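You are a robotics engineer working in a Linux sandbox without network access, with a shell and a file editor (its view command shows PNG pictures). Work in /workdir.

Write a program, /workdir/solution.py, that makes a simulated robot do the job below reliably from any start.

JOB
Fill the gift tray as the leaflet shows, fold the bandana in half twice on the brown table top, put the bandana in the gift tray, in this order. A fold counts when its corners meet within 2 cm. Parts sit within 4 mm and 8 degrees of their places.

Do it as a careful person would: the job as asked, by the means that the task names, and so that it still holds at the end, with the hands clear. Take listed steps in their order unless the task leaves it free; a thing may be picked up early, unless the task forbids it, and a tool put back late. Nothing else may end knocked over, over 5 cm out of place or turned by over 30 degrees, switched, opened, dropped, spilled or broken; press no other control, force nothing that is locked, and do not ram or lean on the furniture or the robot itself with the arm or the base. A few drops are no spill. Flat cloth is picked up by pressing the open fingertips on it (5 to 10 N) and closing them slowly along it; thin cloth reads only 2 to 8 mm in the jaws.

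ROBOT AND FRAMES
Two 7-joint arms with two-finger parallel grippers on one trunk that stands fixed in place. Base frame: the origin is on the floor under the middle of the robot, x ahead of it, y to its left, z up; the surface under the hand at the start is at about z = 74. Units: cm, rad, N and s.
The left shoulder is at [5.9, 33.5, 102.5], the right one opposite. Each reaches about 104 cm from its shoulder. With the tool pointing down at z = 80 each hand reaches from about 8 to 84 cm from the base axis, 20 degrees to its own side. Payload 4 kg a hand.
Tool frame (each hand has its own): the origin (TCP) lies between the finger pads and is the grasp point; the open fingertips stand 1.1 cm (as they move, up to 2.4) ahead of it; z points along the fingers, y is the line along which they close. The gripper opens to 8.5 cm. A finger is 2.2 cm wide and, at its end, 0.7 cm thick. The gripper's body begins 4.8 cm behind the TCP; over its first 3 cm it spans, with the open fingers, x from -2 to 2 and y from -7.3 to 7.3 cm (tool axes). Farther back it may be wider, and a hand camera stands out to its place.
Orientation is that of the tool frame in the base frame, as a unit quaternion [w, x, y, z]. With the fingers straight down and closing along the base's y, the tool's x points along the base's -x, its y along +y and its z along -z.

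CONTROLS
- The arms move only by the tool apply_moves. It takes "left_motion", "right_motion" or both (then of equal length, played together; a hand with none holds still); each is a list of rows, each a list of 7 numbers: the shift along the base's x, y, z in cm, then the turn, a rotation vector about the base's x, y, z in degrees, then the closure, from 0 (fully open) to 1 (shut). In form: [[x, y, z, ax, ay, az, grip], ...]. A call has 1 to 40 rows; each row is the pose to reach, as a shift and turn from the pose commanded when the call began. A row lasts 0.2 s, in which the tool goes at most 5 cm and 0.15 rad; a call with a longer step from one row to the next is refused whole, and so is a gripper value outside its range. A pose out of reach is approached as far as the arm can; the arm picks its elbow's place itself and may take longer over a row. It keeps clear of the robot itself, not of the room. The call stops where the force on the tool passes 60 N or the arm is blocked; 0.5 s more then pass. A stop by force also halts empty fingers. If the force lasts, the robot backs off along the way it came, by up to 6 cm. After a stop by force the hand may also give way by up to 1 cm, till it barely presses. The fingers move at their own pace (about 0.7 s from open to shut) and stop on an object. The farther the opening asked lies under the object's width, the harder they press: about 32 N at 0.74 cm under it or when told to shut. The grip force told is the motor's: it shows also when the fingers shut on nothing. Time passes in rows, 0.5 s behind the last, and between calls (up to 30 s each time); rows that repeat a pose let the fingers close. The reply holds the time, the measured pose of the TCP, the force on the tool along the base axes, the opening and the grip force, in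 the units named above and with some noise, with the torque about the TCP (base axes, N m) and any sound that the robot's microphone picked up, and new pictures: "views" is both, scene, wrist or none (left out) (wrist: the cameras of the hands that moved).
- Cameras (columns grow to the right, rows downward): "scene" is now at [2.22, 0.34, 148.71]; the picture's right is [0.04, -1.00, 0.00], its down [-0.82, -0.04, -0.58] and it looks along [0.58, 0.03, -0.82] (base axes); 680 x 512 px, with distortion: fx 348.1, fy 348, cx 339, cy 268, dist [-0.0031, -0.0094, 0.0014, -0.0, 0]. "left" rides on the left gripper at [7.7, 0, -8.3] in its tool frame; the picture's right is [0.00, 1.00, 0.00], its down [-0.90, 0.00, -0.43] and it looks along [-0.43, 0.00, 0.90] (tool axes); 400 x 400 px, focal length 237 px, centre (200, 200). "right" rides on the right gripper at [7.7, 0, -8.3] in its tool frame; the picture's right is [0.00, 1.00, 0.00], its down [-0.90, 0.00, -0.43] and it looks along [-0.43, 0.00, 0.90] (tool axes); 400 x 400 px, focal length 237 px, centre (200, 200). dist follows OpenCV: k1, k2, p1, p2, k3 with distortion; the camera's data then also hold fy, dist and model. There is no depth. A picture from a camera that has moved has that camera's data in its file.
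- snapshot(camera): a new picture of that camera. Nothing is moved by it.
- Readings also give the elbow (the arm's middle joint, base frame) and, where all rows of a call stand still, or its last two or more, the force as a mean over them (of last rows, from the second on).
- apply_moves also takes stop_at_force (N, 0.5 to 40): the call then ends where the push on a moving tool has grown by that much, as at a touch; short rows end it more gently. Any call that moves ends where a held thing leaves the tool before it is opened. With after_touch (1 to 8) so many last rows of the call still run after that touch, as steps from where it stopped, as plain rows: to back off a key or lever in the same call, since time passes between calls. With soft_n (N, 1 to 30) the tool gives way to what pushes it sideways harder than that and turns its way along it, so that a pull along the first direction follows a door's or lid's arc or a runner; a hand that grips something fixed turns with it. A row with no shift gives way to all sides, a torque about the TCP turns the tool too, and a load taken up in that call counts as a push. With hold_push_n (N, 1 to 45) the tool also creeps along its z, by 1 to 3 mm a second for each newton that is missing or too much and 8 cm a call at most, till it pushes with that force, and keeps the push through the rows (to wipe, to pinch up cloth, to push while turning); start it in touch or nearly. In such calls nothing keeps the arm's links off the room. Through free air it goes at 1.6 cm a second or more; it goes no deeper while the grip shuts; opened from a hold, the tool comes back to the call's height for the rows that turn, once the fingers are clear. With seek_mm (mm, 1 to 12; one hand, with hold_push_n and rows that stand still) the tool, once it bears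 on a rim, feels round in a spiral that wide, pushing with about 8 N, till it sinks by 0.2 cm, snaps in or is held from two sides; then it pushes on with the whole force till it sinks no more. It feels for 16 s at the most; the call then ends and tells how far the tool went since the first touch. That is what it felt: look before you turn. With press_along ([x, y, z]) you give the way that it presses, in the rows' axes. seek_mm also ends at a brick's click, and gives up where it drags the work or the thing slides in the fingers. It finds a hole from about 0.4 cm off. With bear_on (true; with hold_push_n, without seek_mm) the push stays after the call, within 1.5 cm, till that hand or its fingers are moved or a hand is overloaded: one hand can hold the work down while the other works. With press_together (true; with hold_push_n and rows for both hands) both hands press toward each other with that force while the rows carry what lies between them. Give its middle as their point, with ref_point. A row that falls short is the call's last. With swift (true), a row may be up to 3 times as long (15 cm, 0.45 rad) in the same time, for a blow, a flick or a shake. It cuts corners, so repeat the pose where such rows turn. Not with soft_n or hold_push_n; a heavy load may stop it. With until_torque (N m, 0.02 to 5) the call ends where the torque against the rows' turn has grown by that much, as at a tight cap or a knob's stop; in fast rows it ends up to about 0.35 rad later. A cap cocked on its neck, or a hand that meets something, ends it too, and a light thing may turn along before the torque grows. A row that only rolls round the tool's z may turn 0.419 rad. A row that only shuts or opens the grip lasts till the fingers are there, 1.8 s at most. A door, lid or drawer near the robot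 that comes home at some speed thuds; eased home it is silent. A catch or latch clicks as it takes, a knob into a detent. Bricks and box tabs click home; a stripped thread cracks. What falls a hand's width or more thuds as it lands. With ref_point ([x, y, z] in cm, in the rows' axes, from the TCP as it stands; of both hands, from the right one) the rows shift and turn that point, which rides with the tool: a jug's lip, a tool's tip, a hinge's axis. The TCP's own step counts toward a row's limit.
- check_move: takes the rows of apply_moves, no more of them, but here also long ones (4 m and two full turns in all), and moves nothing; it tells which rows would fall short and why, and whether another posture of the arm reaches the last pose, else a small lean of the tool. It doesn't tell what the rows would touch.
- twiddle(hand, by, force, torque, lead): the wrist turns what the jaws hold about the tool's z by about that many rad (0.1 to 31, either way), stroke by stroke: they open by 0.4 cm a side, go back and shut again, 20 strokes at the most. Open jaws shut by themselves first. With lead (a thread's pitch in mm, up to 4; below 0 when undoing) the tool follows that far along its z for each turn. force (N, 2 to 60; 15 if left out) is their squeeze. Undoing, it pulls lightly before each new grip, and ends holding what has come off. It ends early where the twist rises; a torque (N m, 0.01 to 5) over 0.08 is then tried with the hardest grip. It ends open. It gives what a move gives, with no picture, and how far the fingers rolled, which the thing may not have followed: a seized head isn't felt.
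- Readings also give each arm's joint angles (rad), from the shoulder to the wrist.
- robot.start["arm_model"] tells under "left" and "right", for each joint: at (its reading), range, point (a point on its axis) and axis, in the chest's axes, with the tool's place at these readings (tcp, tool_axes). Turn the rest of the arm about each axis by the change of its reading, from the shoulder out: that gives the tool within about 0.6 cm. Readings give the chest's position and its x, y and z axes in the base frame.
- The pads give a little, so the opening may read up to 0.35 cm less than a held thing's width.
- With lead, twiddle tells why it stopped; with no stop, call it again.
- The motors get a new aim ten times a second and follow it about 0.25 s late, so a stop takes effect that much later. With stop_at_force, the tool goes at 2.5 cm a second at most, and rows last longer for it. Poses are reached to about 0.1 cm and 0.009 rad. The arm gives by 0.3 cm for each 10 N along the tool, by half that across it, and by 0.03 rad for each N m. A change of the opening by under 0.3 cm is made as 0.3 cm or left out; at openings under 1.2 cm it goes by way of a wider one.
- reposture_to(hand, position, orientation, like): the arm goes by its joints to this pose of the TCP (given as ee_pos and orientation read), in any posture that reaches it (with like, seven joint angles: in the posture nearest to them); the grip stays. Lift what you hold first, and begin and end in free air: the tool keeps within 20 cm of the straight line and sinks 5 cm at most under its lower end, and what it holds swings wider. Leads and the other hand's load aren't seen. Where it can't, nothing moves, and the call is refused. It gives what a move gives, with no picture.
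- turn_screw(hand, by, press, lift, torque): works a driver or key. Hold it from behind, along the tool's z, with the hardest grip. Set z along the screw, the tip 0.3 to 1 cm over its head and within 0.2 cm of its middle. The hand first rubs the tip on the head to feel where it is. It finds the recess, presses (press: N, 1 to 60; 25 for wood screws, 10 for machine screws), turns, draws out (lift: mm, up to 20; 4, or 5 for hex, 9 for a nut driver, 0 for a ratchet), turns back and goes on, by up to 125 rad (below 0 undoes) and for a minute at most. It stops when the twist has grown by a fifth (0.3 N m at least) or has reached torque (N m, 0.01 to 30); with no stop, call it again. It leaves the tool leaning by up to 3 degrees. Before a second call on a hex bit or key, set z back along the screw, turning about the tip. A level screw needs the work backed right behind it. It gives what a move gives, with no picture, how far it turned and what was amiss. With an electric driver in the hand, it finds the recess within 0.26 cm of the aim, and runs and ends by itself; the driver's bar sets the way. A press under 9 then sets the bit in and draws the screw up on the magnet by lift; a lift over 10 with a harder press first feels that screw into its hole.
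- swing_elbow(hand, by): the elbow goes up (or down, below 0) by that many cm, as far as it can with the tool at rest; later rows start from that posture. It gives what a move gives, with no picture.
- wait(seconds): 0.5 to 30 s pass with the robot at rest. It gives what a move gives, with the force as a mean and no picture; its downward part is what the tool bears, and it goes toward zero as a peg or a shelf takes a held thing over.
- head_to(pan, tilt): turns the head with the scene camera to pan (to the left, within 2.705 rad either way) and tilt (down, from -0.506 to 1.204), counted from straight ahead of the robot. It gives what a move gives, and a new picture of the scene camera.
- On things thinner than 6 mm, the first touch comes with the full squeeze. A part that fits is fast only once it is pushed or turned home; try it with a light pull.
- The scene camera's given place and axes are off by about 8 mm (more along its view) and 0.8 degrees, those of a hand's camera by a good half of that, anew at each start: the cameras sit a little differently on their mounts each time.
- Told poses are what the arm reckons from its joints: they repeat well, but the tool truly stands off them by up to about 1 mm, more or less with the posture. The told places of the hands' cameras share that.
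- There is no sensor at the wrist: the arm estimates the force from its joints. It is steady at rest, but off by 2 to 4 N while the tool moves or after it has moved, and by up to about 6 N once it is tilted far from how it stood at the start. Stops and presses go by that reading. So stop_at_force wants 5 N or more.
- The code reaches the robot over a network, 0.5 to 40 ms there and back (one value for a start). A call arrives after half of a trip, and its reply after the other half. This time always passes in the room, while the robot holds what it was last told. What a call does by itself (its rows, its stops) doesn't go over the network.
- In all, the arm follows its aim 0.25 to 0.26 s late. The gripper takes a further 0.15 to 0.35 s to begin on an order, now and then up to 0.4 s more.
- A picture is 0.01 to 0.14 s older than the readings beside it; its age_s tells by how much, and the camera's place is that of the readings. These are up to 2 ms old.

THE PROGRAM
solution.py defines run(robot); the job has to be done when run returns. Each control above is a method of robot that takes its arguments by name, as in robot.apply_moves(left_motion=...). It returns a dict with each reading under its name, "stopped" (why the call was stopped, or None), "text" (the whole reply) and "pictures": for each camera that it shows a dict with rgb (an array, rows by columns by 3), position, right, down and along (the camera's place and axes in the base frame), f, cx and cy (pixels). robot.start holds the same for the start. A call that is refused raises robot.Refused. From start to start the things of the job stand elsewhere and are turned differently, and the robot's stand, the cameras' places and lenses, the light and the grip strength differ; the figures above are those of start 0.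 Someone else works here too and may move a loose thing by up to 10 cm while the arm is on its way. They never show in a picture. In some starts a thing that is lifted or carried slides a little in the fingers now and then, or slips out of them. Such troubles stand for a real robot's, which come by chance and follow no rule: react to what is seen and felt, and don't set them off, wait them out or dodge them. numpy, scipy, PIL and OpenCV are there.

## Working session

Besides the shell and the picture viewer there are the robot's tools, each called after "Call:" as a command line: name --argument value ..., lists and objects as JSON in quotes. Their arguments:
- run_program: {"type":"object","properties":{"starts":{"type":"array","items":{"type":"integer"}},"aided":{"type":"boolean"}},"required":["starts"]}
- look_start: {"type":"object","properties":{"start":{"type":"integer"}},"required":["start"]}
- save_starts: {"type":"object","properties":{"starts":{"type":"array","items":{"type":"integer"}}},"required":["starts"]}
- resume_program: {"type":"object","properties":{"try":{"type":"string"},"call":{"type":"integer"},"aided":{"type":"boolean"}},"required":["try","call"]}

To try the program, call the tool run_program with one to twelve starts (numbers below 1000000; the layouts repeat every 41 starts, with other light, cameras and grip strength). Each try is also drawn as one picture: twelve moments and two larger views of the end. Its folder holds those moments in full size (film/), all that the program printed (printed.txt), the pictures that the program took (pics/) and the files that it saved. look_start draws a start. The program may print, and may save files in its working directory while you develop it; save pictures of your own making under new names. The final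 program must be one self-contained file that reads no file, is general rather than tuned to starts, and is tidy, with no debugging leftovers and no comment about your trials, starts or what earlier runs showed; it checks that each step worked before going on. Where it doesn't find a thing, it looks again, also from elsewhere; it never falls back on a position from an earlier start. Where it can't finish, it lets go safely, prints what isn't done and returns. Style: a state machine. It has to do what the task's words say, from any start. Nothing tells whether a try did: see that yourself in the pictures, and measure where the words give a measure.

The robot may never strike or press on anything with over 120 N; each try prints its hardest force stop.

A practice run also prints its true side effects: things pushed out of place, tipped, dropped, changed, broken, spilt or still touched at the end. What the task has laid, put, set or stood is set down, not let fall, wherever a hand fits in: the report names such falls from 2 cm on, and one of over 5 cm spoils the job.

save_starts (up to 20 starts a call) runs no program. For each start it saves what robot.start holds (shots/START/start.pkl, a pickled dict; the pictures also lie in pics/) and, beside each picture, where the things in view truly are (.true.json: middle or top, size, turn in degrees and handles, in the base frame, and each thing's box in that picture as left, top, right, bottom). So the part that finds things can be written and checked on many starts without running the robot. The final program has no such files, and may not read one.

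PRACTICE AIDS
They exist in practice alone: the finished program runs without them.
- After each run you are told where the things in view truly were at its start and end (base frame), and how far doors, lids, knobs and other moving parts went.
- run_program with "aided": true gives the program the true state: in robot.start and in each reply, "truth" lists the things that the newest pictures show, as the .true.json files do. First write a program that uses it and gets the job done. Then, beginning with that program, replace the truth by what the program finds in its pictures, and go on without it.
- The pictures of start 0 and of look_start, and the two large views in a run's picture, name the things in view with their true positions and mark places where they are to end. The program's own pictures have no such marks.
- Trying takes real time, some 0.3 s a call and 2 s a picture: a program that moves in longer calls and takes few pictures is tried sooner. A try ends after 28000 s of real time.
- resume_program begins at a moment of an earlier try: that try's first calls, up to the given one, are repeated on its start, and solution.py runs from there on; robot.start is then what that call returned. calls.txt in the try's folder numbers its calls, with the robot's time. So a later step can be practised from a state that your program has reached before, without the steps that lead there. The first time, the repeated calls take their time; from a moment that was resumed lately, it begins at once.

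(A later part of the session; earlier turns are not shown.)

```bash
cd /workdir && cat src/d_motion.py src/e_scene.py
```

```text
# ---------------------------------------------------------------- moving

HANDS, WIDE_OPEN = ('left', 'right'), 8.5
FINGERS_DOWN = np.diag([-1., 1., -1.])
WRIST_TO_TCP, ARM_SPAN = 30.95, (28., 71.5)        # the span from shoulder to wrist in which the arm works well
RESTING_JOINTS = [-.4, .35, .9, 1.7, -.3, 1.2, .3]


class Trouble(Exception):
    """A step that did not work."""


class Stance:
    """A tool pose as its TCP, its yaw (counted on past a full turn) and the lean of the fingers, with the opening."""

    def __init__(self, p, yaw, lean=(0, 0), opening=WIDE_OPEN):
        self.p, self.yaw, self.lean, self.opening = vec(*p), float(yaw), vec(*lean[:2]), opening

    @classmethod
    def of(cls, tool, near_yaw, opening):
        fingers = tool.R[:, 2]
        lean = level(fingers) * angle_between(fingers, -UP)
        upright = turn(np.cross(lean, UP)).T @ tool.R @ FINGERS_DOWN
        return cls(tool.p, nearest_turn(heading(upright[:, 0]), near_yaw), lean, opening)

    @classmethod
    def by_tips(cls, tips, yaw, lean, opening):
        stance = cls(tips, yaw, lean, opening)
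        return stance.but(by=-stance.tool.R[:, 2] * tip_reach(opening))

    @property
    def tool(self):
        return Frame(self.p, turn((self.lean[1], -self.lean[0], 0)) @ turn((0, 0, self.yaw)) @ FINGERS_DOWN)

    def but(self, by=(0, 0, 0), z=None, opening=None):
        p = self.p + by
        return Stance(p if z is None else at_height(p, z), self.yaw, self.lean, self.opening if opening is None else opening)

    def mix(self, other, t):
        """The stance part of the way to another. A lean that has gone round with the yaw does so on the way: the load stays level."""
        spin, lean, final = other.yaw - self.yaw, complex(*self.lean), complex(*other.lean)
        round_with = min((0, np.radians(spin)), key=lambda angle: abs(final * np.exp(-1j * angle) - lean))
        lean = (lean + (final * np.exp(-1j * round_with) - lean) * t) * np.exp(1j * round_with * t)
        return Stance(self.p + (other.p - self.p) * t, self.yaw + spin * t, (lean.real, lean.imag), self.opening + (other.opening - self.opening) * t)

    def steps_to(self, other, step):
        turning = np.hypot(other.yaw - self.yaw, 1.3 * norm(other.lean - self.lean))
        return max(1, int(np.ceil(max(norm(other.p - self.p) / step, turning / min(8, 3 + 4 * step)) - 1e-6)))


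class Arm:
    """The kinematics of one arm, to try a way in thought before going it."""

    def __init__(self, start, hand):
        model, chest = start['arm_model'][hand], Frame(start['chest position'], np.array(start['chest axes']).T)
        self.zero, self.range = vec(*model['at']), np.array(model['range'])
        self.pivots, self.axes = chest(model['point']), [unit(chest.R @ axis) for axis in model['axis']]
        self.tool = chest @ Frame(model['tcp'], Rotation.from_matrix(np.array(model['tool_axes']).T).as_matrix())
        self.shoulder = vec(5.9, 33.5 if hand == 'left' else -33.5, 102.5)

    def bearing(self, p):
        return heading(p - self.shoulder)

    def span(self, tool):
        return norm(tool.p - WRIST_TO_TCP * tool.R[:, 2] - self.shoulder)

    def stance(self, tool, opening):
        """The stance of this tool pose that keeps the last joint nearest to its middle."""
        return Stance.of(tool, self.bearing(tool.p) + 180, opening)

    def braced(self, stance, push):
        """The stance to ask for so that the arm, which gives up and outward, takes this one under a downward push."""
        outward = level(stance.p - self.shoulder) * push
        return Stance(stance.p - .024 * outward - .075 * push * UP, stance.yaw, stance.lean - .05 * outward[:2], stance.opening)

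    def forward(self, q):
        R, shift, pivots, axes = np.eye(3), np.zeros(3), [], []
        for pivot, axis, angle in zip(self.pivots, self.axes, q - self.zero):
            pivots.append(R @ pivot + shift)
            axes.append(R @ axis)
            R = R @ cv2.Rodrigues(axis * angle)[0]
            shift = pivots[-1] - R @ pivot
        p = R @ self.tool.p + shift
        return p, R @ self.tool.R, np.vstack([np.cross(axes, p - np.array(pivots)).T, 30 * np.array(axes).T])

    def follow(self, q, stances):
        """The joint angles at the end of a way through these stances; None where the arm can't go it."""
        q = vec(*q)
        slack = np.minimum(np.minimum(q - self.range[:, 0], self.range[:, 1] - q) - .03, .08)
        for a, b in zip(stances, stances[1:]):
            n = int(np.ceil(a.steps_to(b, 5) / 2))
            for goal in (a.mix(b, (k + 1) / n).tool for k in range(n)):
                for _ in range(10):
                    p, R, J = self.forward(q)
                    miss = np.r_[goal.p - p, 30 * cv2.Rodrigues(goal.R @ R.T)[0].ravel()]
                    if norm(miss) < .15:
                        break
                    q += J.T @ np.linalg.solve(J @ J.T + .5 * np.eye(6), miss * min(1, 6 / norm(miss)))
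                else:
                    return None
                if (q < self.range[:, 0] + slack).any() or (q > self.range[:, 1] - slack).any():
                    return None
        return q


class Body:
    """The robot: its arms, its cameras and its latest readings."""

    def __init__(self, robot):
        self.robot, self.reading = robot, robot.start
        self.arms = {hand: Arm(robot.start, hand) for hand in HANDS}
        self.cameras = {name: Camera() for name in HANDS + ('scene',)}
        self.asked = {hand: WIDE_OPEN for hand in HANDS}

    def joints(self, hand):
        return self.reading[hand + '_joint angles']

    def width(self, hand):
        return self.reading[hand + '_gripper_width']

    def holds(self, hand):
        return self.reading[hand + '_grasp_force'] > 3 and self.width(hand) > .12

    def tool(self, hand):
        w, x, y, z = self.reading[hand + '_orientation']
        return Frame(self.reading[hand + '_ee_pos'], Rotation.from_quat([x, y, z, w]).as_matrix())

    def stance(self, hand):
        tool, roll = self.tool(hand), np.degrees(self.joints(hand)[6]) * (1 if hand == 'right' else -1)
        return Stance.of(tool, self.arms[hand].bearing(tool.p) + 180 + roll, self.asked[hand])

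    def can_go(self, hand, way):
        return self.arms[hand].follow(self.joints(hand), [self.stance(hand)] + way) is not None

    def view(self, name):
        self.reading = {**self.reading, **self.robot.snapshot(camera=name)}
        picture, camera = self.reading['pictures'][name], self.cameras[name]
        if name in HANDS:
            return View(picture, camera, self.tool(name), self.width(name))
        return View(picture, camera, limbs=np.vstack([self.limbs(hand) for hand in HANDS]))

    def limbs(self, hand):
        """Points along an arm, from the trunk to the hand."""
        shoulder, tool = self.arms[hand].shoulder, self.tool(hand)
        joints = [shoulder * (0, .3, 1), shoulder, self.reading[hand + '_elbow'], tool((0, 0, -WRIST_TO_TCP)), tool((0, 0, -5))]
        return np.vstack([np.linspace(a, b, 12) for a, b in zip(joints, joints[1:])])

    def go(self, ways, step=4.5, rest=0, **options):
        """Takes each hand through its list of stances, all in step. Tells why the move was stopped, or None."""
        rows, last = {hand: [] for hand in ways}, {hand: self.stance(hand) for hand in ways}
        for goals in zip(*ways.values()):
            n = max(last[hand].steps_to(goal, step) for hand, goal in zip(ways, goals))
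            for hand, goal in zip(ways, goals):
                rows[hand] += [last[hand].mix(goal, (k + 1) / n) for k in range(n)]
                last[hand] = goal
        rows = {hand: rows[hand] + [last[hand]] * rest for hand in ways}
        while any(rows.values()):
            now = {hand: self.stance(hand) for hand in ways}
            n = min(sum(1 for _ in itertools.takewhile(lambda s: abs(s.yaw - now[hand].yaw) < 160, rows[hand][:40])) for hand in ways)
            stopped = self.send({hand: rows[hand][:n] for hand in ways}, options)
            if stopped:
                return stopped
            if not options and any(norm(self.tool(hand).p - rows[hand][n - 1].p) > 1.5 for hand in ways):
                return 'the arm fell short'
            rows = {hand: rows[hand][n:] for hand in ways}
        return None

    def motions(self, rows):
        tools = {hand: self.tool(hand) for hand in rows}
        return {hand + '_motion': [[*(s.p - tool.p).tolist(), *turn_of(s.tool.R @ tool.R.T).tolist(),
                                    float(np.clip(1 - s.opening / WIDE_OPEN, 0, 1))] for s in rows[hand]] for hand, tool in tools.items()}

    def send(self, rows, options):
        self.reading = self.robot.apply_moves(**self.motions(rows), **options)
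        self.asked.update({hand: stances[-1].opening for hand, stances in rows.items()})
        return self.reading['stopped']

    def can_go_together(self, ways):
        """Asks the robot whether the arms can go these ways in step without meeting."""
        text = self.robot.check_move(**self.motions(ways))['text']
        print('  check', text[:200])  #D
        return 'every row is in reach' in text

    def move(self, hand, *way, **settings):
        """A move through free air, which has to arrive."""
        stopped = self.go({hand: way}, **settings)
        if stopped:
            raise Trouble(f'the {hand} hand was stopped: {stopped}')

    def reposture(self, hand, stance):
        """Takes an arm by its joints to a stance at its side, which also undoes any winding up of its joints."""
        x, y, z, w = Rotation.from_matrix(stance.tool.R).as_quat().tolist()
        self.reading = self.robot.reposture_to(hand=hand, position=stance.p.tolist(), orientation=[w, x, y, z], like=RESTING_JOINTS)

    def grip(self, hand, opening):
        return self.go({hand: [self.stance(hand).but(opening=opening)]})


# ---------------------------------------------------------------- knowing where things are

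CRUISE = 89.                                        # the TCP's height on its way over the table
PARTS = ('divider', 'insert', 'yellow', 'green', 'blue', 'pink', 'pot', 'gold ring', 'silver ring')


def hand_points(opening):
    """Points on the fingers, and on the rest of the hand with its camera, in the tool frame."""
    fingers = []
    for back in (0, .6, 1.3, 2, 2.8, 3.6, 4.4, 5.2, 6, 7):
        thick, half = np.interp(back, (0, 3.6, 4.6, 6), (.75, 1.45, 2.6, 3.1)), np.interp(back, (3.2, 4.2), (1.1, 1.9))
        fingers += [(x * half, side * (opening / 2 + y * thick), tip_reach(opening) - back)
                    for x in (-1, 0, 1) for y in (0, .5, 1) for side in (-1, 1)]
    palm = list(itertools.product((-2, 0, 2), (-2, 0, 2), (-4.8,))) + list(itertools.product((-4, 0, 4), (-6.5, -3, 0, 3, 6.5), (-8,)))
    camera = list(itertools.product((5.8, 7.7, 9.7), (-1.8, 0, 1.8), (-7.5, -11)))
    wrist = [(7.5 * x, 5 * y, z) for x, y, _ in map(towards, range(0, 360, 30)) for z in (-13, -18, -24)]
    return np.array(fingers), np.array(palm + camera + wrist, float)


def in_reach_of_view(spots):
    return (np.abs(spots[:, 0] - 70) < 45) & (np.abs(spots[:, 1] + 8) < 78)


class Scene:
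    """Where the things are, and the looks and ways by which the hands find them."""

    def __init__(self, body):
        self.body, self.things = body, make_things()
        self.placed, self.hosts = {}, {}            # each thing's pose, and for a seated part what it sits in
        self.last_seen = {}
        self.tray, self.insert, self.leaflet = (self.things[name] for name in ('tray', 'insert', 'leaflet'))

    def others(self, *things):
        return {thing: pose for thing, pose in self.placed.items() if thing not in things}

    def put(self, thing, pose):
        """Notes a thing's new pose; what sits in it goes along."""
        if thing in self.placed:
            change = pose @ self.placed[thing].inv
            for rider in [rider for rider, host in self.hosts.items() if host is thing]:
                self.put(rider, change @ self.placed[rider])
        self.placed[thing] = pose

    def riders(self, thing):
        direct = [rider for rider, host in self.hosts.items() if host is thing]
        return direct + [further for rider in direct for further in self.riders(rider)]

    def clearance(self, points, *ignored):
        """The least distance from the points to any thing but the ignored ones, up to 3 cm."""
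        least, middle = 3., points.mean(0)
        extent = norm((points - middle)[:, :2], axis=1).max()
        for thing, pose in self.others(*ignored).items():
            if thing is self.leaflet or norm((pose.p - middle)[:2]) < extent + thing.radius + 5:
                least = min(least, thing.distance(points, pose).min())
        return least

    def floor(self, spots):
        """The height of what a thing would rest on at these places: the tray's floor or the table."""
        if self.tray not in self.placed:
            return TABLE
        local = self.placed[self.tray].inv(np.c_[spots[:, :2], np.zeros(len(spots))])
        return TABLE + TRAY_WALL * (np.abs(local[:, :2]) < np.divide(TRAY_SIZE, 2)).all(1)

    def on_table(self, points):
        """Whether the points lie over the stretch of table that the things first took up."""
        return ((points[:, :2] > self.table[0]) & (points[:, :2] < self.table[1])).all()

    def on_bare_table(self, points):
        return self.on_table(points) and all(cv2.pointPolygonTest(self.cloth_outline, p, True) < -3 for p in points[:, :2].astype(float).tolist())

    # ---- ways

    def off_the_leaflet(self, stance):
        """The stance, drawn back from the leaflet far enough for the hand to turn there."""
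        if self.leaflet not in self.placed:
            return stance
        pose = self.placed[self.leaflet]
        offset, back = stance.p - pose.p, level(pose.R[:, 2])
        near = offset @ back + 13 - .45 * (stance.p[2] - 8 - TABLE)
        return stance.but(by=-back * near) if near > 0 and abs(offset @ pose.R[:, 0]) < 36 else stance

    def way(self, start, goal, cruise=CRUISE):
        """Up, across and down from one stance to another."""
        low, high = (stance.but(z=max(stance.p[2], cruise)) for stance in (start, goal))
        way = [low, self.off_the_leaflet(low), self.off_the_leaflet(high).but(opening=goal.opening), high, goal]
        return [b for a, b in zip([start] + way, way) if norm(a.p - b.p) + abs(a.yaw - b.yaw) > .05] or [goal]

    def travel(self, hand, goal, cruise=CRUISE, rest=1):
        self.body.move(hand, *self.way(self.body.stance(hand), goal, cruise), rest=rest)

    def park(self, *hands):
        """Takes hands out to their sides, clear of the things and of the head's view."""
        for hand in hands:
            now, p = self.body.stance(hand), vec(26, 68 if hand == 'left' else -68, 100)
            clear = self.off_the_leaflet(now.but(z=94)).but(z=max(now.p[2], 94))
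            if norm(clear.p - now.p) > 2:
                self.body.go({hand: self.way(now, clear)})
            self.body.reposture(hand, Stance(p, self.body.arms[hand].bearing(p) + 180))

    def unwind(self):
        """Sets the right arm straight if its wrist has come to bend over backward."""
        if self.body.joints('right')[5] < -.2 and not self.body.holds('right'):
            self.park('right')

    def look(self, point, height, yaw=None, hand='right'):
        """A picture from over a point, with the wrist turned as near to yaw (from the arm's bearing) as it can be."""
        self.unwind()
        arm, now = self.body.arms[hand], self.body.stance(hand)
        bearing, outward = arm.bearing(point), level(point - arm.shoulder)
        yaw = np.clip(now.yaw - bearing, 50, 310) if yaw is None else yaw
        for lean, spin in sorted(itertools.product((0, 10, 20, 30, 40, 50, -15), (0, 30, -30, 70, -70, 120, -120)),
                                 key=lambda choice: 2.5 * abs(choice[0]) + abs(choice[1])):
            stance = Stance(point, bearing + yaw + spin, outward * lean, now.opening)
            stance = stance.but(by=-stance.tool.R[:, 2] * height)
            if (ARM_SPAN[0] < arm.span(stance.tool) < ARM_SPAN[1]
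                    and self.clearance(stance.tool(np.vstack(hand_points(now.opening)))) > 2
                    and self.body.can_go(hand, self.way(now, stance))):
                self.travel(hand, stance)
                return self.body.view(hand)
        raise Trouble('there is no place to look from')

    # ---- finding

    def settle(self, views, thing, pose):
        """A resting thing's pose refined on the edges in the pictures, how many of them agree, and their share."""
        def refined(start):
            placed = {**self.placed, thing: start}
            placed.update({rider: start @ self.placed[thing].inv @ self.placed[rider] for rider in self.riders(thing)})
            agreeing, share = fit(views, placed, {thing: (start, ON_THE_TABLE)})[thing]
            return placed[thing], agreeing, share

        best = refined(pose)
        for _ in range(2):
            if not .3 < best[2] < .9:
                break
            shifts = [best[0].R @ towards(angle) * thing.grain / 2 for angle in range(0, 360, 90)]
            other = max((refined(best[0].shifted(at_height(shift, 0))) for shift in shifts), key=lambda result: result[1])
            if other[1] < 1.1 * best[1]:
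                break
            best = other
        return best

    def find(self, thing, views, near=None, within=14., fallen=False):
        """Searches the pictures for a thing, upright unless it may have fallen, and keeps its pose if it shows well enough."""
        finder, refuted = Finder(thing, views, self.others(thing, *self.riders(thing), *[self.tray] * fallen)), []
        floor = self.floor if thing is not self.tray else lambda spots: TABLE

        def allowed(spots):
            chosen = in_reach_of_view(spots) if near is None else norm((spots - near)[:, :2], axis=1) < within
            return np.all([chosen] + [norm((spots - spot)[:, :2], axis=1) > thing.radius for spot in refuted], 0)

        for attempt in range(3):
            needed = (.65 if thing is self.tray else .78) if views[0].camera.calibrated else .42 + .15 * attempt
            guesses, fits = list(filter(None, (finder.search(allowed, floor, rest) for rest in thing.rests[:None if fallen else 1]))), []
            for pose, coloured in guesses:
                flips = sorted([pose, pose @ frame(yaw=180)], key=lambda flip: -flip.R[:, 0] @ self.placed.get(thing, pose).R[:, 0])
                for flip in flips[:2 if thing is self.insert and upright(pose) else 1] if coloured > .35 else ():
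                    fits.append(self.settle(views, thing, flip))
                    print('  found', thing.name, round(coloured, 2), fits[-1][1], round(fits[-1][2], 2), fits[-1][0].p, round(heading(fits[-1][0].R[:, 0]), 1), fits[-1][0].R[2])  #D
            fits = [(agreeing * share, pose) for pose, agreeing, share in fits if share > needed and agreeing >= 12]
            if fits:
                self.put(thing, max(fits, key=lambda entry: entry[0])[1])
                return True
            refuted += [pose.p for pose, _ in guesses[:1]]
        return False

    def confirm(self, thing, view, strict=False):
        """Whether the picture shows a thing about where it is thought to be; if so, its pose is refined."""
        pose, agreeing, share = self.settle([view], thing, self.placed[thing])
        print('  confirm', thing.name, agreeing, round(share, 2), pose.p - self.placed[thing].p)  #D
        if strict or norm(pose.p - self.placed[thing].p) > .6:
            if agreeing < 40 or share < .8:
                return False
        elif agreeing < 15 or share < (.55 if thing is self.tray else .68):
            return False
        self.put(thing, pose)
        return True

    def update(self, view, wanted=None):
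        """Checks the wanted part and the loose ones in plain view. False if one has been moved: it is sought, or else forgotten."""
        unmoved = True
        for thing in [self.things[name] for name in PARTS]:
            if thing in self.placed and thing not in self.hosts:
                points = self.placed[thing](thing.points)
                plain = norm(points.mean(0) - view.eye.p) < 32 and view.sees(points, self.others(thing)).mean() > .7
                if (plain or thing is wanted) and not self.confirm(thing, view):
                    before = self.placed[thing]
                    if not self.find(thing, [view], before.p, fallen=True):
                        print('! lost', thing.name)  #D
                        self.forget(thing, before.p)
                    unmoved &= thing in self.placed and alike(self.placed[thing], before, thing)
        return unmoved

    def locate(self, *things):
        """Seeks those of the parts whose places are not known."""
        for thing in things * 2:
            if thing not in self.placed:
                self.seek(thing)

    def seek(self, thing):
        """Looks for a part from place after place: first where it was, then all over the table."""
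        near, edge = self.last_seen.get(thing), self.table[0, 0]
        places = [(vec(edge + 10 + 20 * row, 15 - 24 * k, TABLE), 26, 100 + 160 * ((row + k) % 2)) for row in (0, 1) for k in range(4)]
        places.sort(key=lambda place: norm(place[0] - (self.home if near is None else near)))
        views = []
        for point, height, yaw in ([] if near is None else [(near, 17, None), (near, 24, 130)]) + places:
            views.append(self.look(at_height(point, TABLE), height, yaw))
            if self.find(thing, views[-2:], fallen=near is not None):
                return self.update(views[-1])
        raise Trouble(f'the {thing.name} is nowhere to be seen')

    def track_tray(self):
        """Makes sure of the tray's place, and seeks it if it has been moved. Gives the picture that showed it."""
        for height, yaw in ((24, None), (30, 120), (30, 240)):
            view = self.look(self.placed[self.tray].p, height, yaw)
            if self.confirm(self.tray, view) or self.find(self.tray, [view], self.placed[self.tray].p):
                return view
        raise Trouble('the tray is not to be seen')

    def forget(self, thing, near):
        """Notes that a part is not where it should be, and about where to seek it."""
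        self.placed.pop(thing, None)
        self.hosts.pop(thing, None)
        self.last_seen[thing] = near

    def overview(self):
        """Finds the large things from the head, with both hands out of the way."""
        self.park(*HANDS)
        large = [self.things[name] for name in ('insert', 'divider', 'tray')]
        for pan, tilt in ((-.1, .95), (-.45, .85), (.25, 1.05)):
            self.body.robot.head_to(pan=pan, tilt=tilt)
            view = self.body.view('scene')
            if all([thing in self.placed or self.find(thing, [view]) for thing in large]):
                leaflet = find_leaflet(view, self.placed)
                if leaflet:
                    self.placed[self.leaflet] = leaflet
                    return view
        raise Trouble('not found: ' + ', '.join(thing.name for thing in large + [self.leaflet] if thing not in self.placed))

    def calibrate(self, views, things):
        """Finds the error of a camera's mount from its pictures of large things."""
        camera, matches = views[0].camera, []
        rough = dict(self.placed)
        for view, thing in itertools.product(views, things):
            kept = self.placed[thing]
            if view.sees(kept(thing.points), {}).mean() > .75 and self.find(thing, [view], kept.p, 4):
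                if angle_between(self.placed[thing].R[:, 0], rough[thing].R[:, 0]) < 8:
                    matches.append(Match(view, thing, self.placed, 1))
                else:
                    self.placed[thing] = kept
        priors = {thing: (self.placed[thing], ON_THE_TABLE) for thing in things}
        for sigma in (40, 10, 3):
            solve(matches, self.placed, priors, sigma, camera)
        camera.calibrated = True
        for thing in things:
            fit(views, self.placed, priors, camera, (3, 2))
            self.placed[thing] = self.settle(views, thing, self.placed[thing])[0]
        return fit(views, self.placed, priors, camera, (3, 2, 1.4, 1, 1))

    def survey(self, attempt):
        """Finds all things to a fraction of a millimetre, and the error of the right hand's camera with them."""
        self.placed, self.body.cameras['right'] = {}, Camera()
        overview = self.overview()
        middle, tray = self.placed[self.insert].p, self.placed[self.tray].p
        self.home = middle
        looks = (tray, 27, 170), (middle + (-3, -3, 0), 28, 80), (middle, 14, 110), (middle, 14, 250), (middle + (-3, 8, 0), 28, 280)
        views = [self.look(point, height, yaw + 25 * attempt * (-1) ** attempt) for point, height, yaw in looks]
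        views[0].take_colours_from(self.placed[self.tray])
        result = self.calibrate(views, [self.insert, self.tray, self.things['divider']])
        print('mount', views[0].camera.mount, [(t.name, r) for t, r in result.items()])  #D
        if min(share for _, share in result.values()) < .55:
            raise Trouble('the pictures do not agree with one another')
        ribs = rib_signs(views, self.placed, self.tray)
        print('ribs', ribs)  #D
        if ribs < 1:
            self.placed[self.tray] = self.placed[self.tray].turned((0, 0, 180))
        for name in ('green', 'blue', 'pink', 'yellow', 'pot', 'gold ring', 'silver ring'):
            self.find(self.things[name], views)
        known = [thing for thing in self.placed if thing is not self.leaflet]
        fit(views, self.placed, {thing: (self.placed[thing], ON_THE_TABLE) for thing in known}, views[0].camera, (2, 1.4, 1))
        print('mount', views[0].camera.mount)  #D
        self.map_table(overview)

    def map_table(self, overview):
        _, labels, blobs, _ = cv2.connectedComponentsWithStats(overview.cloth().astype(np.uint8))
        rows, columns = np.nonzero(labels == 1 + blobs[1:, cv2.CC_STAT_AREA].argmax())
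        cloth = overview.ground(np.c_[columns, rows], TABLE)
        taken = np.vstack([cloth] + [pose(thing.points) for thing, pose in self.placed.items()])
        self.cloth_middle, self.cloth_outline = cloth.mean(0), cv2.convexHull(cloth[:, :2].astype(np.float32))
        self.table = np.array([taken.min(0), taken.max(0)])[:, :2]
        grid = np.array(list(itertools.product(range(25, 90, 3), range(-80, 30, 3), [TABLE])))
        self.table_spots = np.array([spot for spot in grid if self.on_bare_table(spot[None])])
```

```bash
cd /workdir && cat src/h_job.py dev/wrap.py dev/e_job.py dev/off.py dev/rep.sh; cat tmp/g1.py tmp/g2.py
```

```text
# ---------------------------------------------------------------- the job

MOST_ATTEMPTS = 10                                  # at one state, for one part or fold


class Job:
    """The state machine. Each state does one step, checks it, and gives the state to go on with."""

    def __init__(self, robot):
        self.body = Body(robot)
        self.scene = Scene(self.body)
        self.handler = Handler(self.body, self.scene)
        self.folder = self.part = self.outline = None
        self.drawn = self.stowed = self.bedded = False
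        self.visits, self.attempt = collections.Counter(), 0

    def run(self):
        state = self.survey
        while state:
            key = state.__name__, self.part, self.folder and self.folder.folds
            self.attempt = self.visits[key]
            self.visits[key] += 1
            print('STATE', key[0], self.part and self.part.name, self.attempt); keep_state(self, key[0])  #D
            try:
                self.scene.unwind()
                state = state() if self.attempt < MOST_ATTEMPTS else self.give_up()
            except Exception as trouble:            # a step that failed, a refused call or a picture that makes no sense
                print(f'{key[0]}: {trouble}')
                print('!', key[0], self.part and self.part.name, str(trouble)[:90]); traceback.print_exc(file=sys.stdout)  #D
                state = self.recover if self.attempt < MOST_ATTEMPTS else None

    def waiting(self):
        """The parts that are not in their seats yet, in the leaflet's order."""
        return [self.scene.things[name] for name in PARTS if self.scene.things[name] not in self.scene.hosts]

    # ---- filling the tray

    def survey(self):
        self.scene.survey(self.attempt)
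        self.folder = Folder(self.body, self.scene)
        return self.find_parts

    def find_parts(self):
        self.scene.locate(*self.waiting())
        return self.fetch_tray

    def fetch_tray(self):
        poses = self.handler.nearer_poses()
        if self.attempt > 3 or not any(map(self.handler.tray_way, poses)):
            return self.next_part
        self.handler.slide_tray(poses)
        self.scene.track_tray()
        return self.fetch_tray

    def next_part(self):
        self.part = next(iter(self.waiting()), None)
        return self.take_part if self.part else self.check_tray

    def take_part(self):
        self.scene.locate(*self.waiting())
        plan = self.handler.choose(self.part)
        if not self.handler.take(plan):
            return self.take_part
        self.handler.lift()
        return self.seat_part if plan.final else self.set_part_down

    def seat_part(self):
        return self.check_part if self.handler.seat() else self.set_part_down

    def set_part_down(self):
        self.handler.set_down()
        return self.take_part

    def check_part(self):
        """A part that doesn't show in its seat, not even after a new look at the whole tray, has to be sought."""
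        scene, thing = self.scene, self.part
        if self.handler.sits(thing, self.handler.looks_at(thing)):
            return self.next_part
        print('! not seated', thing.name)  #D
        scene.track_tray()
        if not self.handler.sits(thing, self.handler.looks_at(thing)):
            print('! not seated twice', thing.name)  #D
            scene.forget(thing, scene.placed[thing].p)
        return self.next_part

    def check_tray(self):
        """All parts have to show in their seats still, but for the ring that lies under the other."""
        view = self.scene.track_tray()
        for thing in [self.scene.things[name] for name in PARTS if name != 'gold ring']:
            if not self.handler.sits(thing, itertools.chain([view], self.handler.looks_at(thing))):
                print(f'the {thing.name} does not show in its seat')
                print('! unsure', thing.name)  #D
        off_centre = abs(self.handler.misfit(self.scene.insert)[0][0]) > .27
        return self.centre_insert if off_centre and self.attempt < 3 else self.check_bandana

    def centre_insert(self):
        print('! centre', self.handler.misfit(self.scene.insert)[0])  #D
        self.handler.centre_insert()
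        return self.check_tray

    # ---- the bandana

    def check_bandana(self):
        """Tells from a picture how far the bandana has got."""
        folder = self.folder
        self.outline = folder.outline()
        folds = self.outline.folds()
        probe('seen%s' % folds, folder.leading)  #D
        if folds == 2 and folder.overhang(self.outline) < 4 or self.stowed:
            return self.smooth_bandana
        if folds is None or folds > folder.folds:
            print('the bandana does not lie neatly')
            print('! untidy', np.sort(norm(np.roll(self.outline.corners, -1, 0) - self.outline.corners, axis=1)))  #D
            folds = folder.folds
        folder.folds = folds
        return (self.fold_once if self.drawn else self.draw_bandana, self.fold_again, self.turn_tray)[folds]

    def draw_bandana(self):
        self.folder.draw_smooth(self.outline)
        self.drawn = True
        return self.check_bandana

    def fold_once(self):
        self.folder.first_fold(self.outline, self.attempt)
        return self.check_bandana

    def fold_again(self):
        self.folder.second_fold(self.outline, self.attempt)
        return self.check_bandana

    def turn_tray(self):
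        """Sees to it that the folded bandana can be drawn to a wall of its bed."""
        self.scene.track_tray()
        if self.folder.lanes(self.outline, self.scene.placed[self.scene.tray]):
            return self.stow_bandana
        self.handler.slide_tray(pose for pose in self.handler.turned_poses()
                                if any(cost < 3 for cost, _, _ in self.folder.lanes(self.outline, pose)))
        return self.turn_tray

    def stow_bandana(self):
        self.stowed = self.folder.stow(self.outline)
        return self.check_bandana

    def smooth_bandana(self):
        self.scene.confirm(self.scene.tray, self.outline.view) or self.scene.track_tray()
        if self.attempt and self.folder.overhang(self.outline) < .4 * (self.attempt - 1):
            self.bedded = True
            return self.return_tray
        self.folder.smooth(self.outline)
        return self.check_bandana

    def return_tray(self):
        """A tray that the hand has moved goes back to its place."""
        home, pose = self.handler.tray_home, self.scene.placed[self.scene.tray]
        if home is None or norm(home.p - pose.p) < 3.5 and angle_between(home.R[:, 0], pose.R[:, 0]) < 20:
            return self.finish
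        self.handler.slide_tray(home.shifted(short * level(pose.p - home.p)) for short in (0, 1.5, 3))
        self.scene.track_tray()
        return self.return_tray

    # ---- ending, and getting over a step that failed

    def finish(self):
        self.scene.park('right')
        print('the tray is filled, and the folded bandana lies in it')

    def free_hands(self):
        body, handler = self.body, self.handler
        if handler.grip is not None and body.holds('right'):
            self.scene.track_tray()
            handler.set_down()
        elif handler.grip is not None:
            self.scene.forget(handler.plan.thing, body.tool('right').p)
            handler.let_go(WIDE_OPEN / 2)
        elif self.folder:
            self.folder.put_down()
        self.scene.park(*HANDS)

    def recover(self):
        self.free_hands()
        if self.folder is None:
            return self.survey
        self.scene.track_tray()
        return self.find_parts if self.waiting() else self.return_tray if self.bedded else self.check_bandana

    def give_up(self):
        left = [f'seating the {thing.name}' for thing in self.waiting()]
        left += ['the first fold', 'the second fold'][self.folder.folds if self.folder else 0:]
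        left += ['putting the tray back' if self.bedded else 'laying the bandana in its bed']
        print('not done: ' + ', '.join(left))
        print('! GAVE UP', left[0])  #D
        if self.body.holds('right') or self.body.holds('left'):
            self.body.go({hand: [self.body.stance(hand).but(z=TABLE + 2.5)] for hand in HANDS if self.body.holds(hand)}, step=.5, stop_at_force=6)
        self.body.go({hand: [self.body.stance(hand).but(opening=min(self.body.width(hand) + 2, WIDE_OPEN))] for hand in HANDS})
        self.scene.park(*HANDS)


def run(robot):
    Job(robot).run()


# ---- development only
import pickle, time, traceback, sys
np.set_printoptions(precision=2, suppress=True, linewidth=200)
NM={'gift tray':'tray','divider bar':'divider','velvet insert':'insert','hand cream pot':'pot','gold scarf ring':'gold ring','silver scarf ring':'silver ring','leaflet':'leaflet','bandana':'bandana',**{c+' miniature':c for c in POCKET_X}}
class Logged:
    def __init__(s, robot):
        s.r=robot; s.log=[]; s.truth={}; s.start=robot.start; s.Refused=robot.Refused; s.n=0; s.f=open('calls.log','w'); s.keep('start',{},robot.start); s.t0=time.time()
    def keep(s,name,kw,rep):
        for t in rep.get('truth',[]):
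            if 'top' not in t: s.truth[NM.get(t['name'],t['name'])]=t
        r=dict(rep); r['pictures']={k:{**p,'rgb':cv2.imencode('.png',np.asarray(p['rgb']))[1]} for k,p in rep.get('pictures',{}).items()}
        s.log.append((name,kw,r))
    def __getattr__(s,name):
        def call(**kw):
            rep=getattr(s.r,name)(**kw); s.keep(name,kw,rep); s.n+=1
            line=f"{s.n} {name[:5]} t{rep.get('time_s',0):.1f} r{time.time()-s.t0:.0f} "+' '.join(f'{k}={v}' for k,v in kw.items() if 'motion' not in k)
            for h in HANDS:
                if h+'_motion' in kw and h+'_ee_pos' in rep: line+=f" {h[0]}[{len(kw[h+'_motion'])}] {np.array(rep[h+'_ee_pos'])} F{rep[h+'_force']} w{rep[h+'_gripper_width']} g{rep[h+'_grasp_force']} q{np.round(rep[h+'_joint angles'],1)[[2,5,6]]}"
            if name=='reposture_to': line=line[:30]+str(np.array(rep[kw['hand']+'_joint angles']))
            s.f.write(line+' '+str(rep.get('stopped') or '')[:90]+'\n'); s.f.flush()
            return rep
        return call
class Tee:
    def __init__(s,f): s.f=f; s.o=sys.stdout
    def write(s,t): s.f.write(t)
    def flush(s): s.f.flush()
def compare(scene,truth):
    for t,p in scene.placed.items():
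        if t.name in truth and t.name!='leaflet':
            u=truth[t.name]; per=360/len(t.spins)
            print('  err',t.name,(p.p[:2]-u['centre'][:2]),round((heading(p.R[:,0])-u['yaw']+per/2)%per-per/2,1) if per>20 else '')
def audit():
    T=LOG.truth
    try:
        fr=lambda n: frame(*T[n]['centre'],T[n]['yaw']); out=[]
        for n in PARTS:
            s=SEATS[n]; H={'divider':1.8,'insert':3.3,'pot':1.6,'gold ring':.7,'silver ring':.7}.get(n,2.5)
            host=frame(*T[s.host]['centre'][:2],TABLE+(.4 if s.host=='insert' else 0),T[s.host]['yaw']); e=(host@s.pose).inv(T[n]['centre'])-H*UP
            if norm(e)>.15 or n=='insert': out.append(n+' '+' '.join('%.2f'%x for x in e))
        c=np.array(T['bandana']['own_corners']); b=frame(*T['tray']['centre'][:2],TABLE,T['tray']['yaw']).inv(T['bandana']['centre'])
        print('! END',*out,'| cloth %.1f'%norm(c[:,None]-c[None],axis=2).max(),'at',fm(b[:2]-(0,BED_Y)),'top',T['bandana']['top_z'],'real %d'%(time.time()-LOG.t0))
    except KeyError: pass
_run=globals().get('run')
def run(robot):
    global LOG
    LOG=Logged(robot); out=sys.stdout; sys.stdout=Tee(LOG.f); end='ok'
    try: (globals().get('exp') or _run)(LOG)
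    except Exception: end=traceback.format_exc().strip().split('\n')[-1][-200:]; traceback.print_exc(file=sys.stdout)
    finally:
        audit()
        sys.stdout=out; pickle.dump(LOG.log,open('log.pkl','wb')); LOG.f.close()
        print(end[:100]); print('\n'.join(l for l in open('calls.log').read().split('\n') if l.startswith('! END') or l.startswith('! GAVE'))[-400:])
P={}
STATES={}
def keep_state(job,name):
    sc,F=job.scene,job.folder
    if F is None: return
    STATES[LOG.n]=dict(name=name,placed={t.name:(p.p,p.R) for t,p in sc.placed.items()},hosts={t.name:h.name for t,h in sc.hosts.items()},cams={n:(c.mount,c.calibrated,c.brown) for n,c in job.body.cameras.items()},
        scene={k:getattr(sc,k) for k in ('table','cloth_outline','cloth_middle','table_spots','home') if hasattr(sc,k)},folder=(F.place,F.leading,F.folds),job=(job.drawn,job.stowed),asked=dict(job.body.asked),truth=dict(LOG.truth)) if LOG.n not in STATES else STATES[LOG.n]
    pickle.dump(STATES,open('states.pkl','wb'))
def fm(v): return ' '.join('%.1f'%x for x in v)
def probe(tag,crease=0):
    """truth of the bandana's corners: along the heading from them to the cloth's middle"""
    if 'truth' not in LOG.start and 'bandana' not in LOG.truth: return
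    LOG.snapshot(camera='scene' if tag=='hang' else 'right'); t=LOG.truth['bandana']; c=np.array(t['own_corners']); d=norm(c[:,None]-c[None],axis=2)
    order=np.argsort(c[:,2]); w=[[r for _,_,r in LOG.log if 'left_gripper_width' in r][-1][h+'_gripper_width'] for h in HANDS]
    if d.max()>20:
        pairs=sorted([(d[i,j],i,j) for i in range(4) for j in range(i)])[:2]
        print('!',tag,'pairs',*['%.1f(%s)'%(x,fm(c[i]-c[j])) for x,i,j in pairs],'top',t['top_z'],*[x for x in w if x<2])
    else: q=(c-c.mean(0))@frame(yaw=crease+180).R; print('!',tag,'%.1f'%d.max(),'al',fm(q[:,0]),'sd',fm(q[:,1]),*(['z',fm(q[:,2])] if np.ptp(q[:,2])>.6 else []),'top',t['top_z'],*[x for x in w if x<2])
def moved(crease=None):
    global BEFORE
    if 'truth' not in LOG.start and 'bandana' not in LOG.truth: return
    LOG.snapshot(camera='right'); c=np.array(LOG.truth['bandana']['own_corners'])
    if crease is None: BEFORE=c; return
    r=[r for _,_,r in LOG.log if 'left_gripper_width' in r][-1]; w,x,y,z=r['right_orientation']; R=Rotation.from_quat([x,y,z,w]).as_matrix(); d=towards(crease.take[3])
    a,b=(BEFORE-crease.take[:3])@d,(c-crease.take[:3])@d
    print('! pinch at',fm(a),'in',fm(np.abs(a)-np.abs(b)),'tilt %.2f'%np.degrees(R[:,2]@d),'w',*[r[h+'_gripper_width'] for h in crease.hands])
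import os,json,fcntl
def next_job():
    with open('/workdir/tmp/queue.txt','r+') as f:
        fcntl.flock(f,fcntl.LOCK_EX); L=f.read().strip().split('\n'); f.seek(0); f.truncate(); f.write('\n'.join(L[1:]))
    print('! job',L[0]); return L[0]
def setup(robot):
    global J,body,scene,RB
    if 'arm_model' not in robot.start: robot.start={**robot.start,'arm_model':pickle.load(open('/workdir/shots/0/start.pkl','rb'))['arm_model']}
    RB=robot; J=Job(robot); body,scene=J.body,J.scene
    for h in HANDS: body.asked[h]=0 if body.holds(h) else min(8.5,body.width(h))
def old(s):
    global F
    st=pickle.load(open(f'/workdir/tmp/state_{s}.pkl','rb'))
    for n,(m,c,b) in st['cams'].items(): k=body.cameras[n]; k.mount,k.calibrated,k.brown=m,c,b
    scene.placed[scene.leaflet]=Frame(*st['leaflet']); t=st['truth']['gift tray']; scene.placed[scene.tray]=frame(*t['centre'][:2],TABLE,t['yaw'])
    scene.cloth_middle=at_height(st['cloth'][:,0].mean(0),TABLE); lp=scene.placed[scene.leaflet].p
    scene.table=np.array(st['table']); scene.table=scene.table if scene.table.shape==(2,2) else np.array([scene.table[:,0].min(0),np.maximum(scene.table[:,0].max(0),lp[:2])])
    for n in PARTS: h=scene.things[SEATS[n].host]; scene.placed[scene.things[n]]=scene.placed[h]@SEATS[n].pose; scene.hosts[scene.things[n]]=h
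    RB.truth={**{NM.get(k,k):v for k,v in st['truth'].items()},**RB.truth}
    F=J.folder=Folder(body,scene)
def state(run,call):
    global F
    st=pickle.load(open(f'/workdir/runs/{run}/states.pkl','rb'))[call]; T=scene.things
    for n,(m,c,b) in st['cams'].items(): k=body.cameras[n]; k.mount,k.calibrated,k.brown=m,c,b
    scene.placed={T[n]:Frame(*p) for n,p in st['placed'].items()}; scene.hosts={T[a]:T[b] for a,b in st['hosts'].items()}; scene.__dict__.update(st['scene'])
    F=J.folder=Folder(body,scene); F.place,F.leading,F.folds=st['folder']; J.drawn,J.stowed=st['job']; body.asked.update(st['asked']); RB.truth={**st['truth'],**RB.truth}
def go(first='check_bandana',until=None,**kw):
    P.update(kw)
    if until:
        def stop(): return None
        setattr(J,until,stop)
    J.survey,keep=getattr(J,first),J.survey
    J.run()
def exp(robot):
    setup(robot); exec(next_job(),globals())
def pinches(*settings):
    """pinch, look, undo, draw a little, again"""
    F.draw_smooth(F.outline()); body.can_go_together=lambda w:True
    def finish(crease,held,least):
        body.view('left'); rows={}
        for h in HANDS:
            way=[crease.ways([crease.take],w)[h][0] for w in np.linspace(0,crease.opening+1,5)]
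            rows[h]=[body.arms[h].braced(s,6) for s in way[:1]*2+way+way[-1:]]+[way[-1].but(by=k*UP) for k in (.5,3,6,9)]
        body.send(rows,{}); scene.park('left'); F.place=at_height(crease.take,TABLE); return True
    F.finish=finish; F.__dict__['_sp']=Crease.spread; Crease.spread=lambda s,b:None
    for kw in settings:
        P.update(kw); print('!',kw); F.first_fold(F.outline(),0)
def side(p,back=17):
    """left camera watches the stow"""
    global probe,moved
    for lean,hd in ((62,-30),(55,-35),(62,-45),(50,-45),(55,-55),(45,-60)):
        s=Stance(vec(*p),hd+180,lean*towards(hd)); s=s.but(by=-back*s.tool.R[:,2])
        if body.can_go('left',scene.way(body.stance('left'),s)) and body.can_go_together({'left':scene.way(body.stance('left'),s)}): break
    print('! side',lean,hd); scene.travel('left',s); p0,m0=probe,moved
    def probe(tag,c=0):
        p0(tag,c)
        if tag=='hang': LOG.snapshot(camera='left')
    def moved(c=None):
        m0(c); LOG.snapshot(camera='left')
    carry=F.carry
    def carry2(crease,w,*a,**k):
        if len(w)>4 and w[0][2]<80:
            carry(crease,w[:3],*a,**k); LOG.snapshot(camera='left'); carry(crease,w[2:-1],*a,**k); LOG.snapshot(camera='left'); return carry(crease,w[-2:],*a,**k)
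        carry(crease,w,*a,**k)
    F.carry=carry2
def st(run,call,watch=None,**kw):
    state(run,call)
    if watch:
        o=F.outline(); side(watch); F.outline=lambda f=F.outline,L=[o]: L.pop() if L else f()
    go(until='smooth_bandana',**kw)
def topple(name,k):
    H=J.handler; t=scene.things[name]
    holds=H.holds
    def fallen_holds(thing):
        keep=scene.placed[thing]; scene.placed[thing]=keep@thing.rests[1]; out=list(holds(thing)); scene.placed[thing]=keep; return out
    H.holds=fallen_holds
    goals=[(frame(*s[:2],TABLE,yaw)@t.rests[k],0) for s in sorted(scene.table_spots,key=lambda s:abs(norm((s-H.arm.shoulder)[:2])-60)-scene.clearance(np.array([s+r*towards(a)+2*UP for r in (0,4,8) for a in range(0,360,45)]),t)*3)[:6] for yaw in range(0,360,30)]
    plan=H.devise(t,goals); H.holds=holds; assert H.take(plan); H.lift(); above=H.stance_for(plan.goal.shifted(2.5*UP)); scene.travel('right',above); H.touch_down(plan.goal); scene.placed[t]=plan.goal; H.let_go(plan.width+SLACK)
    scene.forget(t,plan.goal.p); print('! toppled',name,plan.goal.p,plan.goal.R[:,2])
# offline harness: solution.py namespace + replay of a run's log
import sys,os; sys.path.insert(0,'/workdir/dev')
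from replay import *
os.makedirs('/workdir/tmp/rp',exist_ok=True); os.chdir('/workdir/tmp/rp')
exec(compile(open('/workdir/solution.py').read(),'/workdir/solution.py','exec'),globals())
def begin(run):
    global LOG
    LOG=Logged(Replay(run)); setup(LOG)
# anomalies and probes of runs
for d in /workdir/runs/$1*; do echo "== $(basename $d) $(grep -E '^[0-9]+ ' $d/calls.log | tail -1 | cut -d' ' -f1-4)"; grep '^!' $d/calls.log | grep -vE '^! (sym|crease|draw|pinch at|hang|laid|seen0)' | cut -c3-130; done
import sys; sys.path.insert(0,'/workdir/tmp')
from t6 import *
run,name,a,b=sys.argv[1],sys.argv[2],int(sys.argv[3]),int(sys.argv[4]); L=load(run)
for i in range(a,b):
    if L[i][0]=='snapshot':
        q=[r for _,_,r in L[:i+1] if 'right_ee_pos' in r][-1]; w,x,y,z=q['right_orientation']; T=Frame(q['right_ee_pos'],Rotation.from_quat([x,y,z,w]).as_matrix())
        try: t=tru(L,i,name); print(i,T.inv(t['centre']),{k:v for k,v in t.items() if k in('tilt','yaw')}, 'insert',tru(L,i,'insert')['centre'],t['centre'])
        except IndexError: pass
# how parts sit in the fingers at the first inspect against how they sat when taken (truth)
import sys,glob,re; sys.path.insert(0,'/workdir/tmp')
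from t6 import *
def tool(q): w,x,y,z=q['right_orientation']; return Frame(q['right_ee_pos'],Rotation.from_quat([x,y,z,w]).as_matrix())
for run in sys.argv[1:]:
    L=load(run); lines=open(f'/workdir/runs/{run}/calls.log').read().split('\n'); n=0; name=None; out=[]; took=None; snap=None
    for l in lines:
        if l[:1].isdigit():
            n=int(l.split()[0])
            if 'snaps' in l: snap=n
        if l.startswith('STATE take_part'): name=l[16:].rsplit(' ',1)[0]
        if l.startswith('  take ['):
            try: took=tool(L[n][2]).inv(tru(L,snap,name)['centre']); R=tool(L[n][2]).R
            except Exception: took=None
        if l.startswith('  held') and took is not None:
            try: t=tru(L,snap,name)
            except IndexError: continue
            T=tool([r for _,_,r in L[:snap+1] if 'right_ee_pos' in r][-1]); d=T.inv(t['centre'])-took
            if norm(d[[0,2]])>.13 or t.get('tilt',0)>2: print(run,name,snap,'moved',d,'tilt',t.get('tilt'),'down in tool',-T.R[2],l[:40])
            took=None
```

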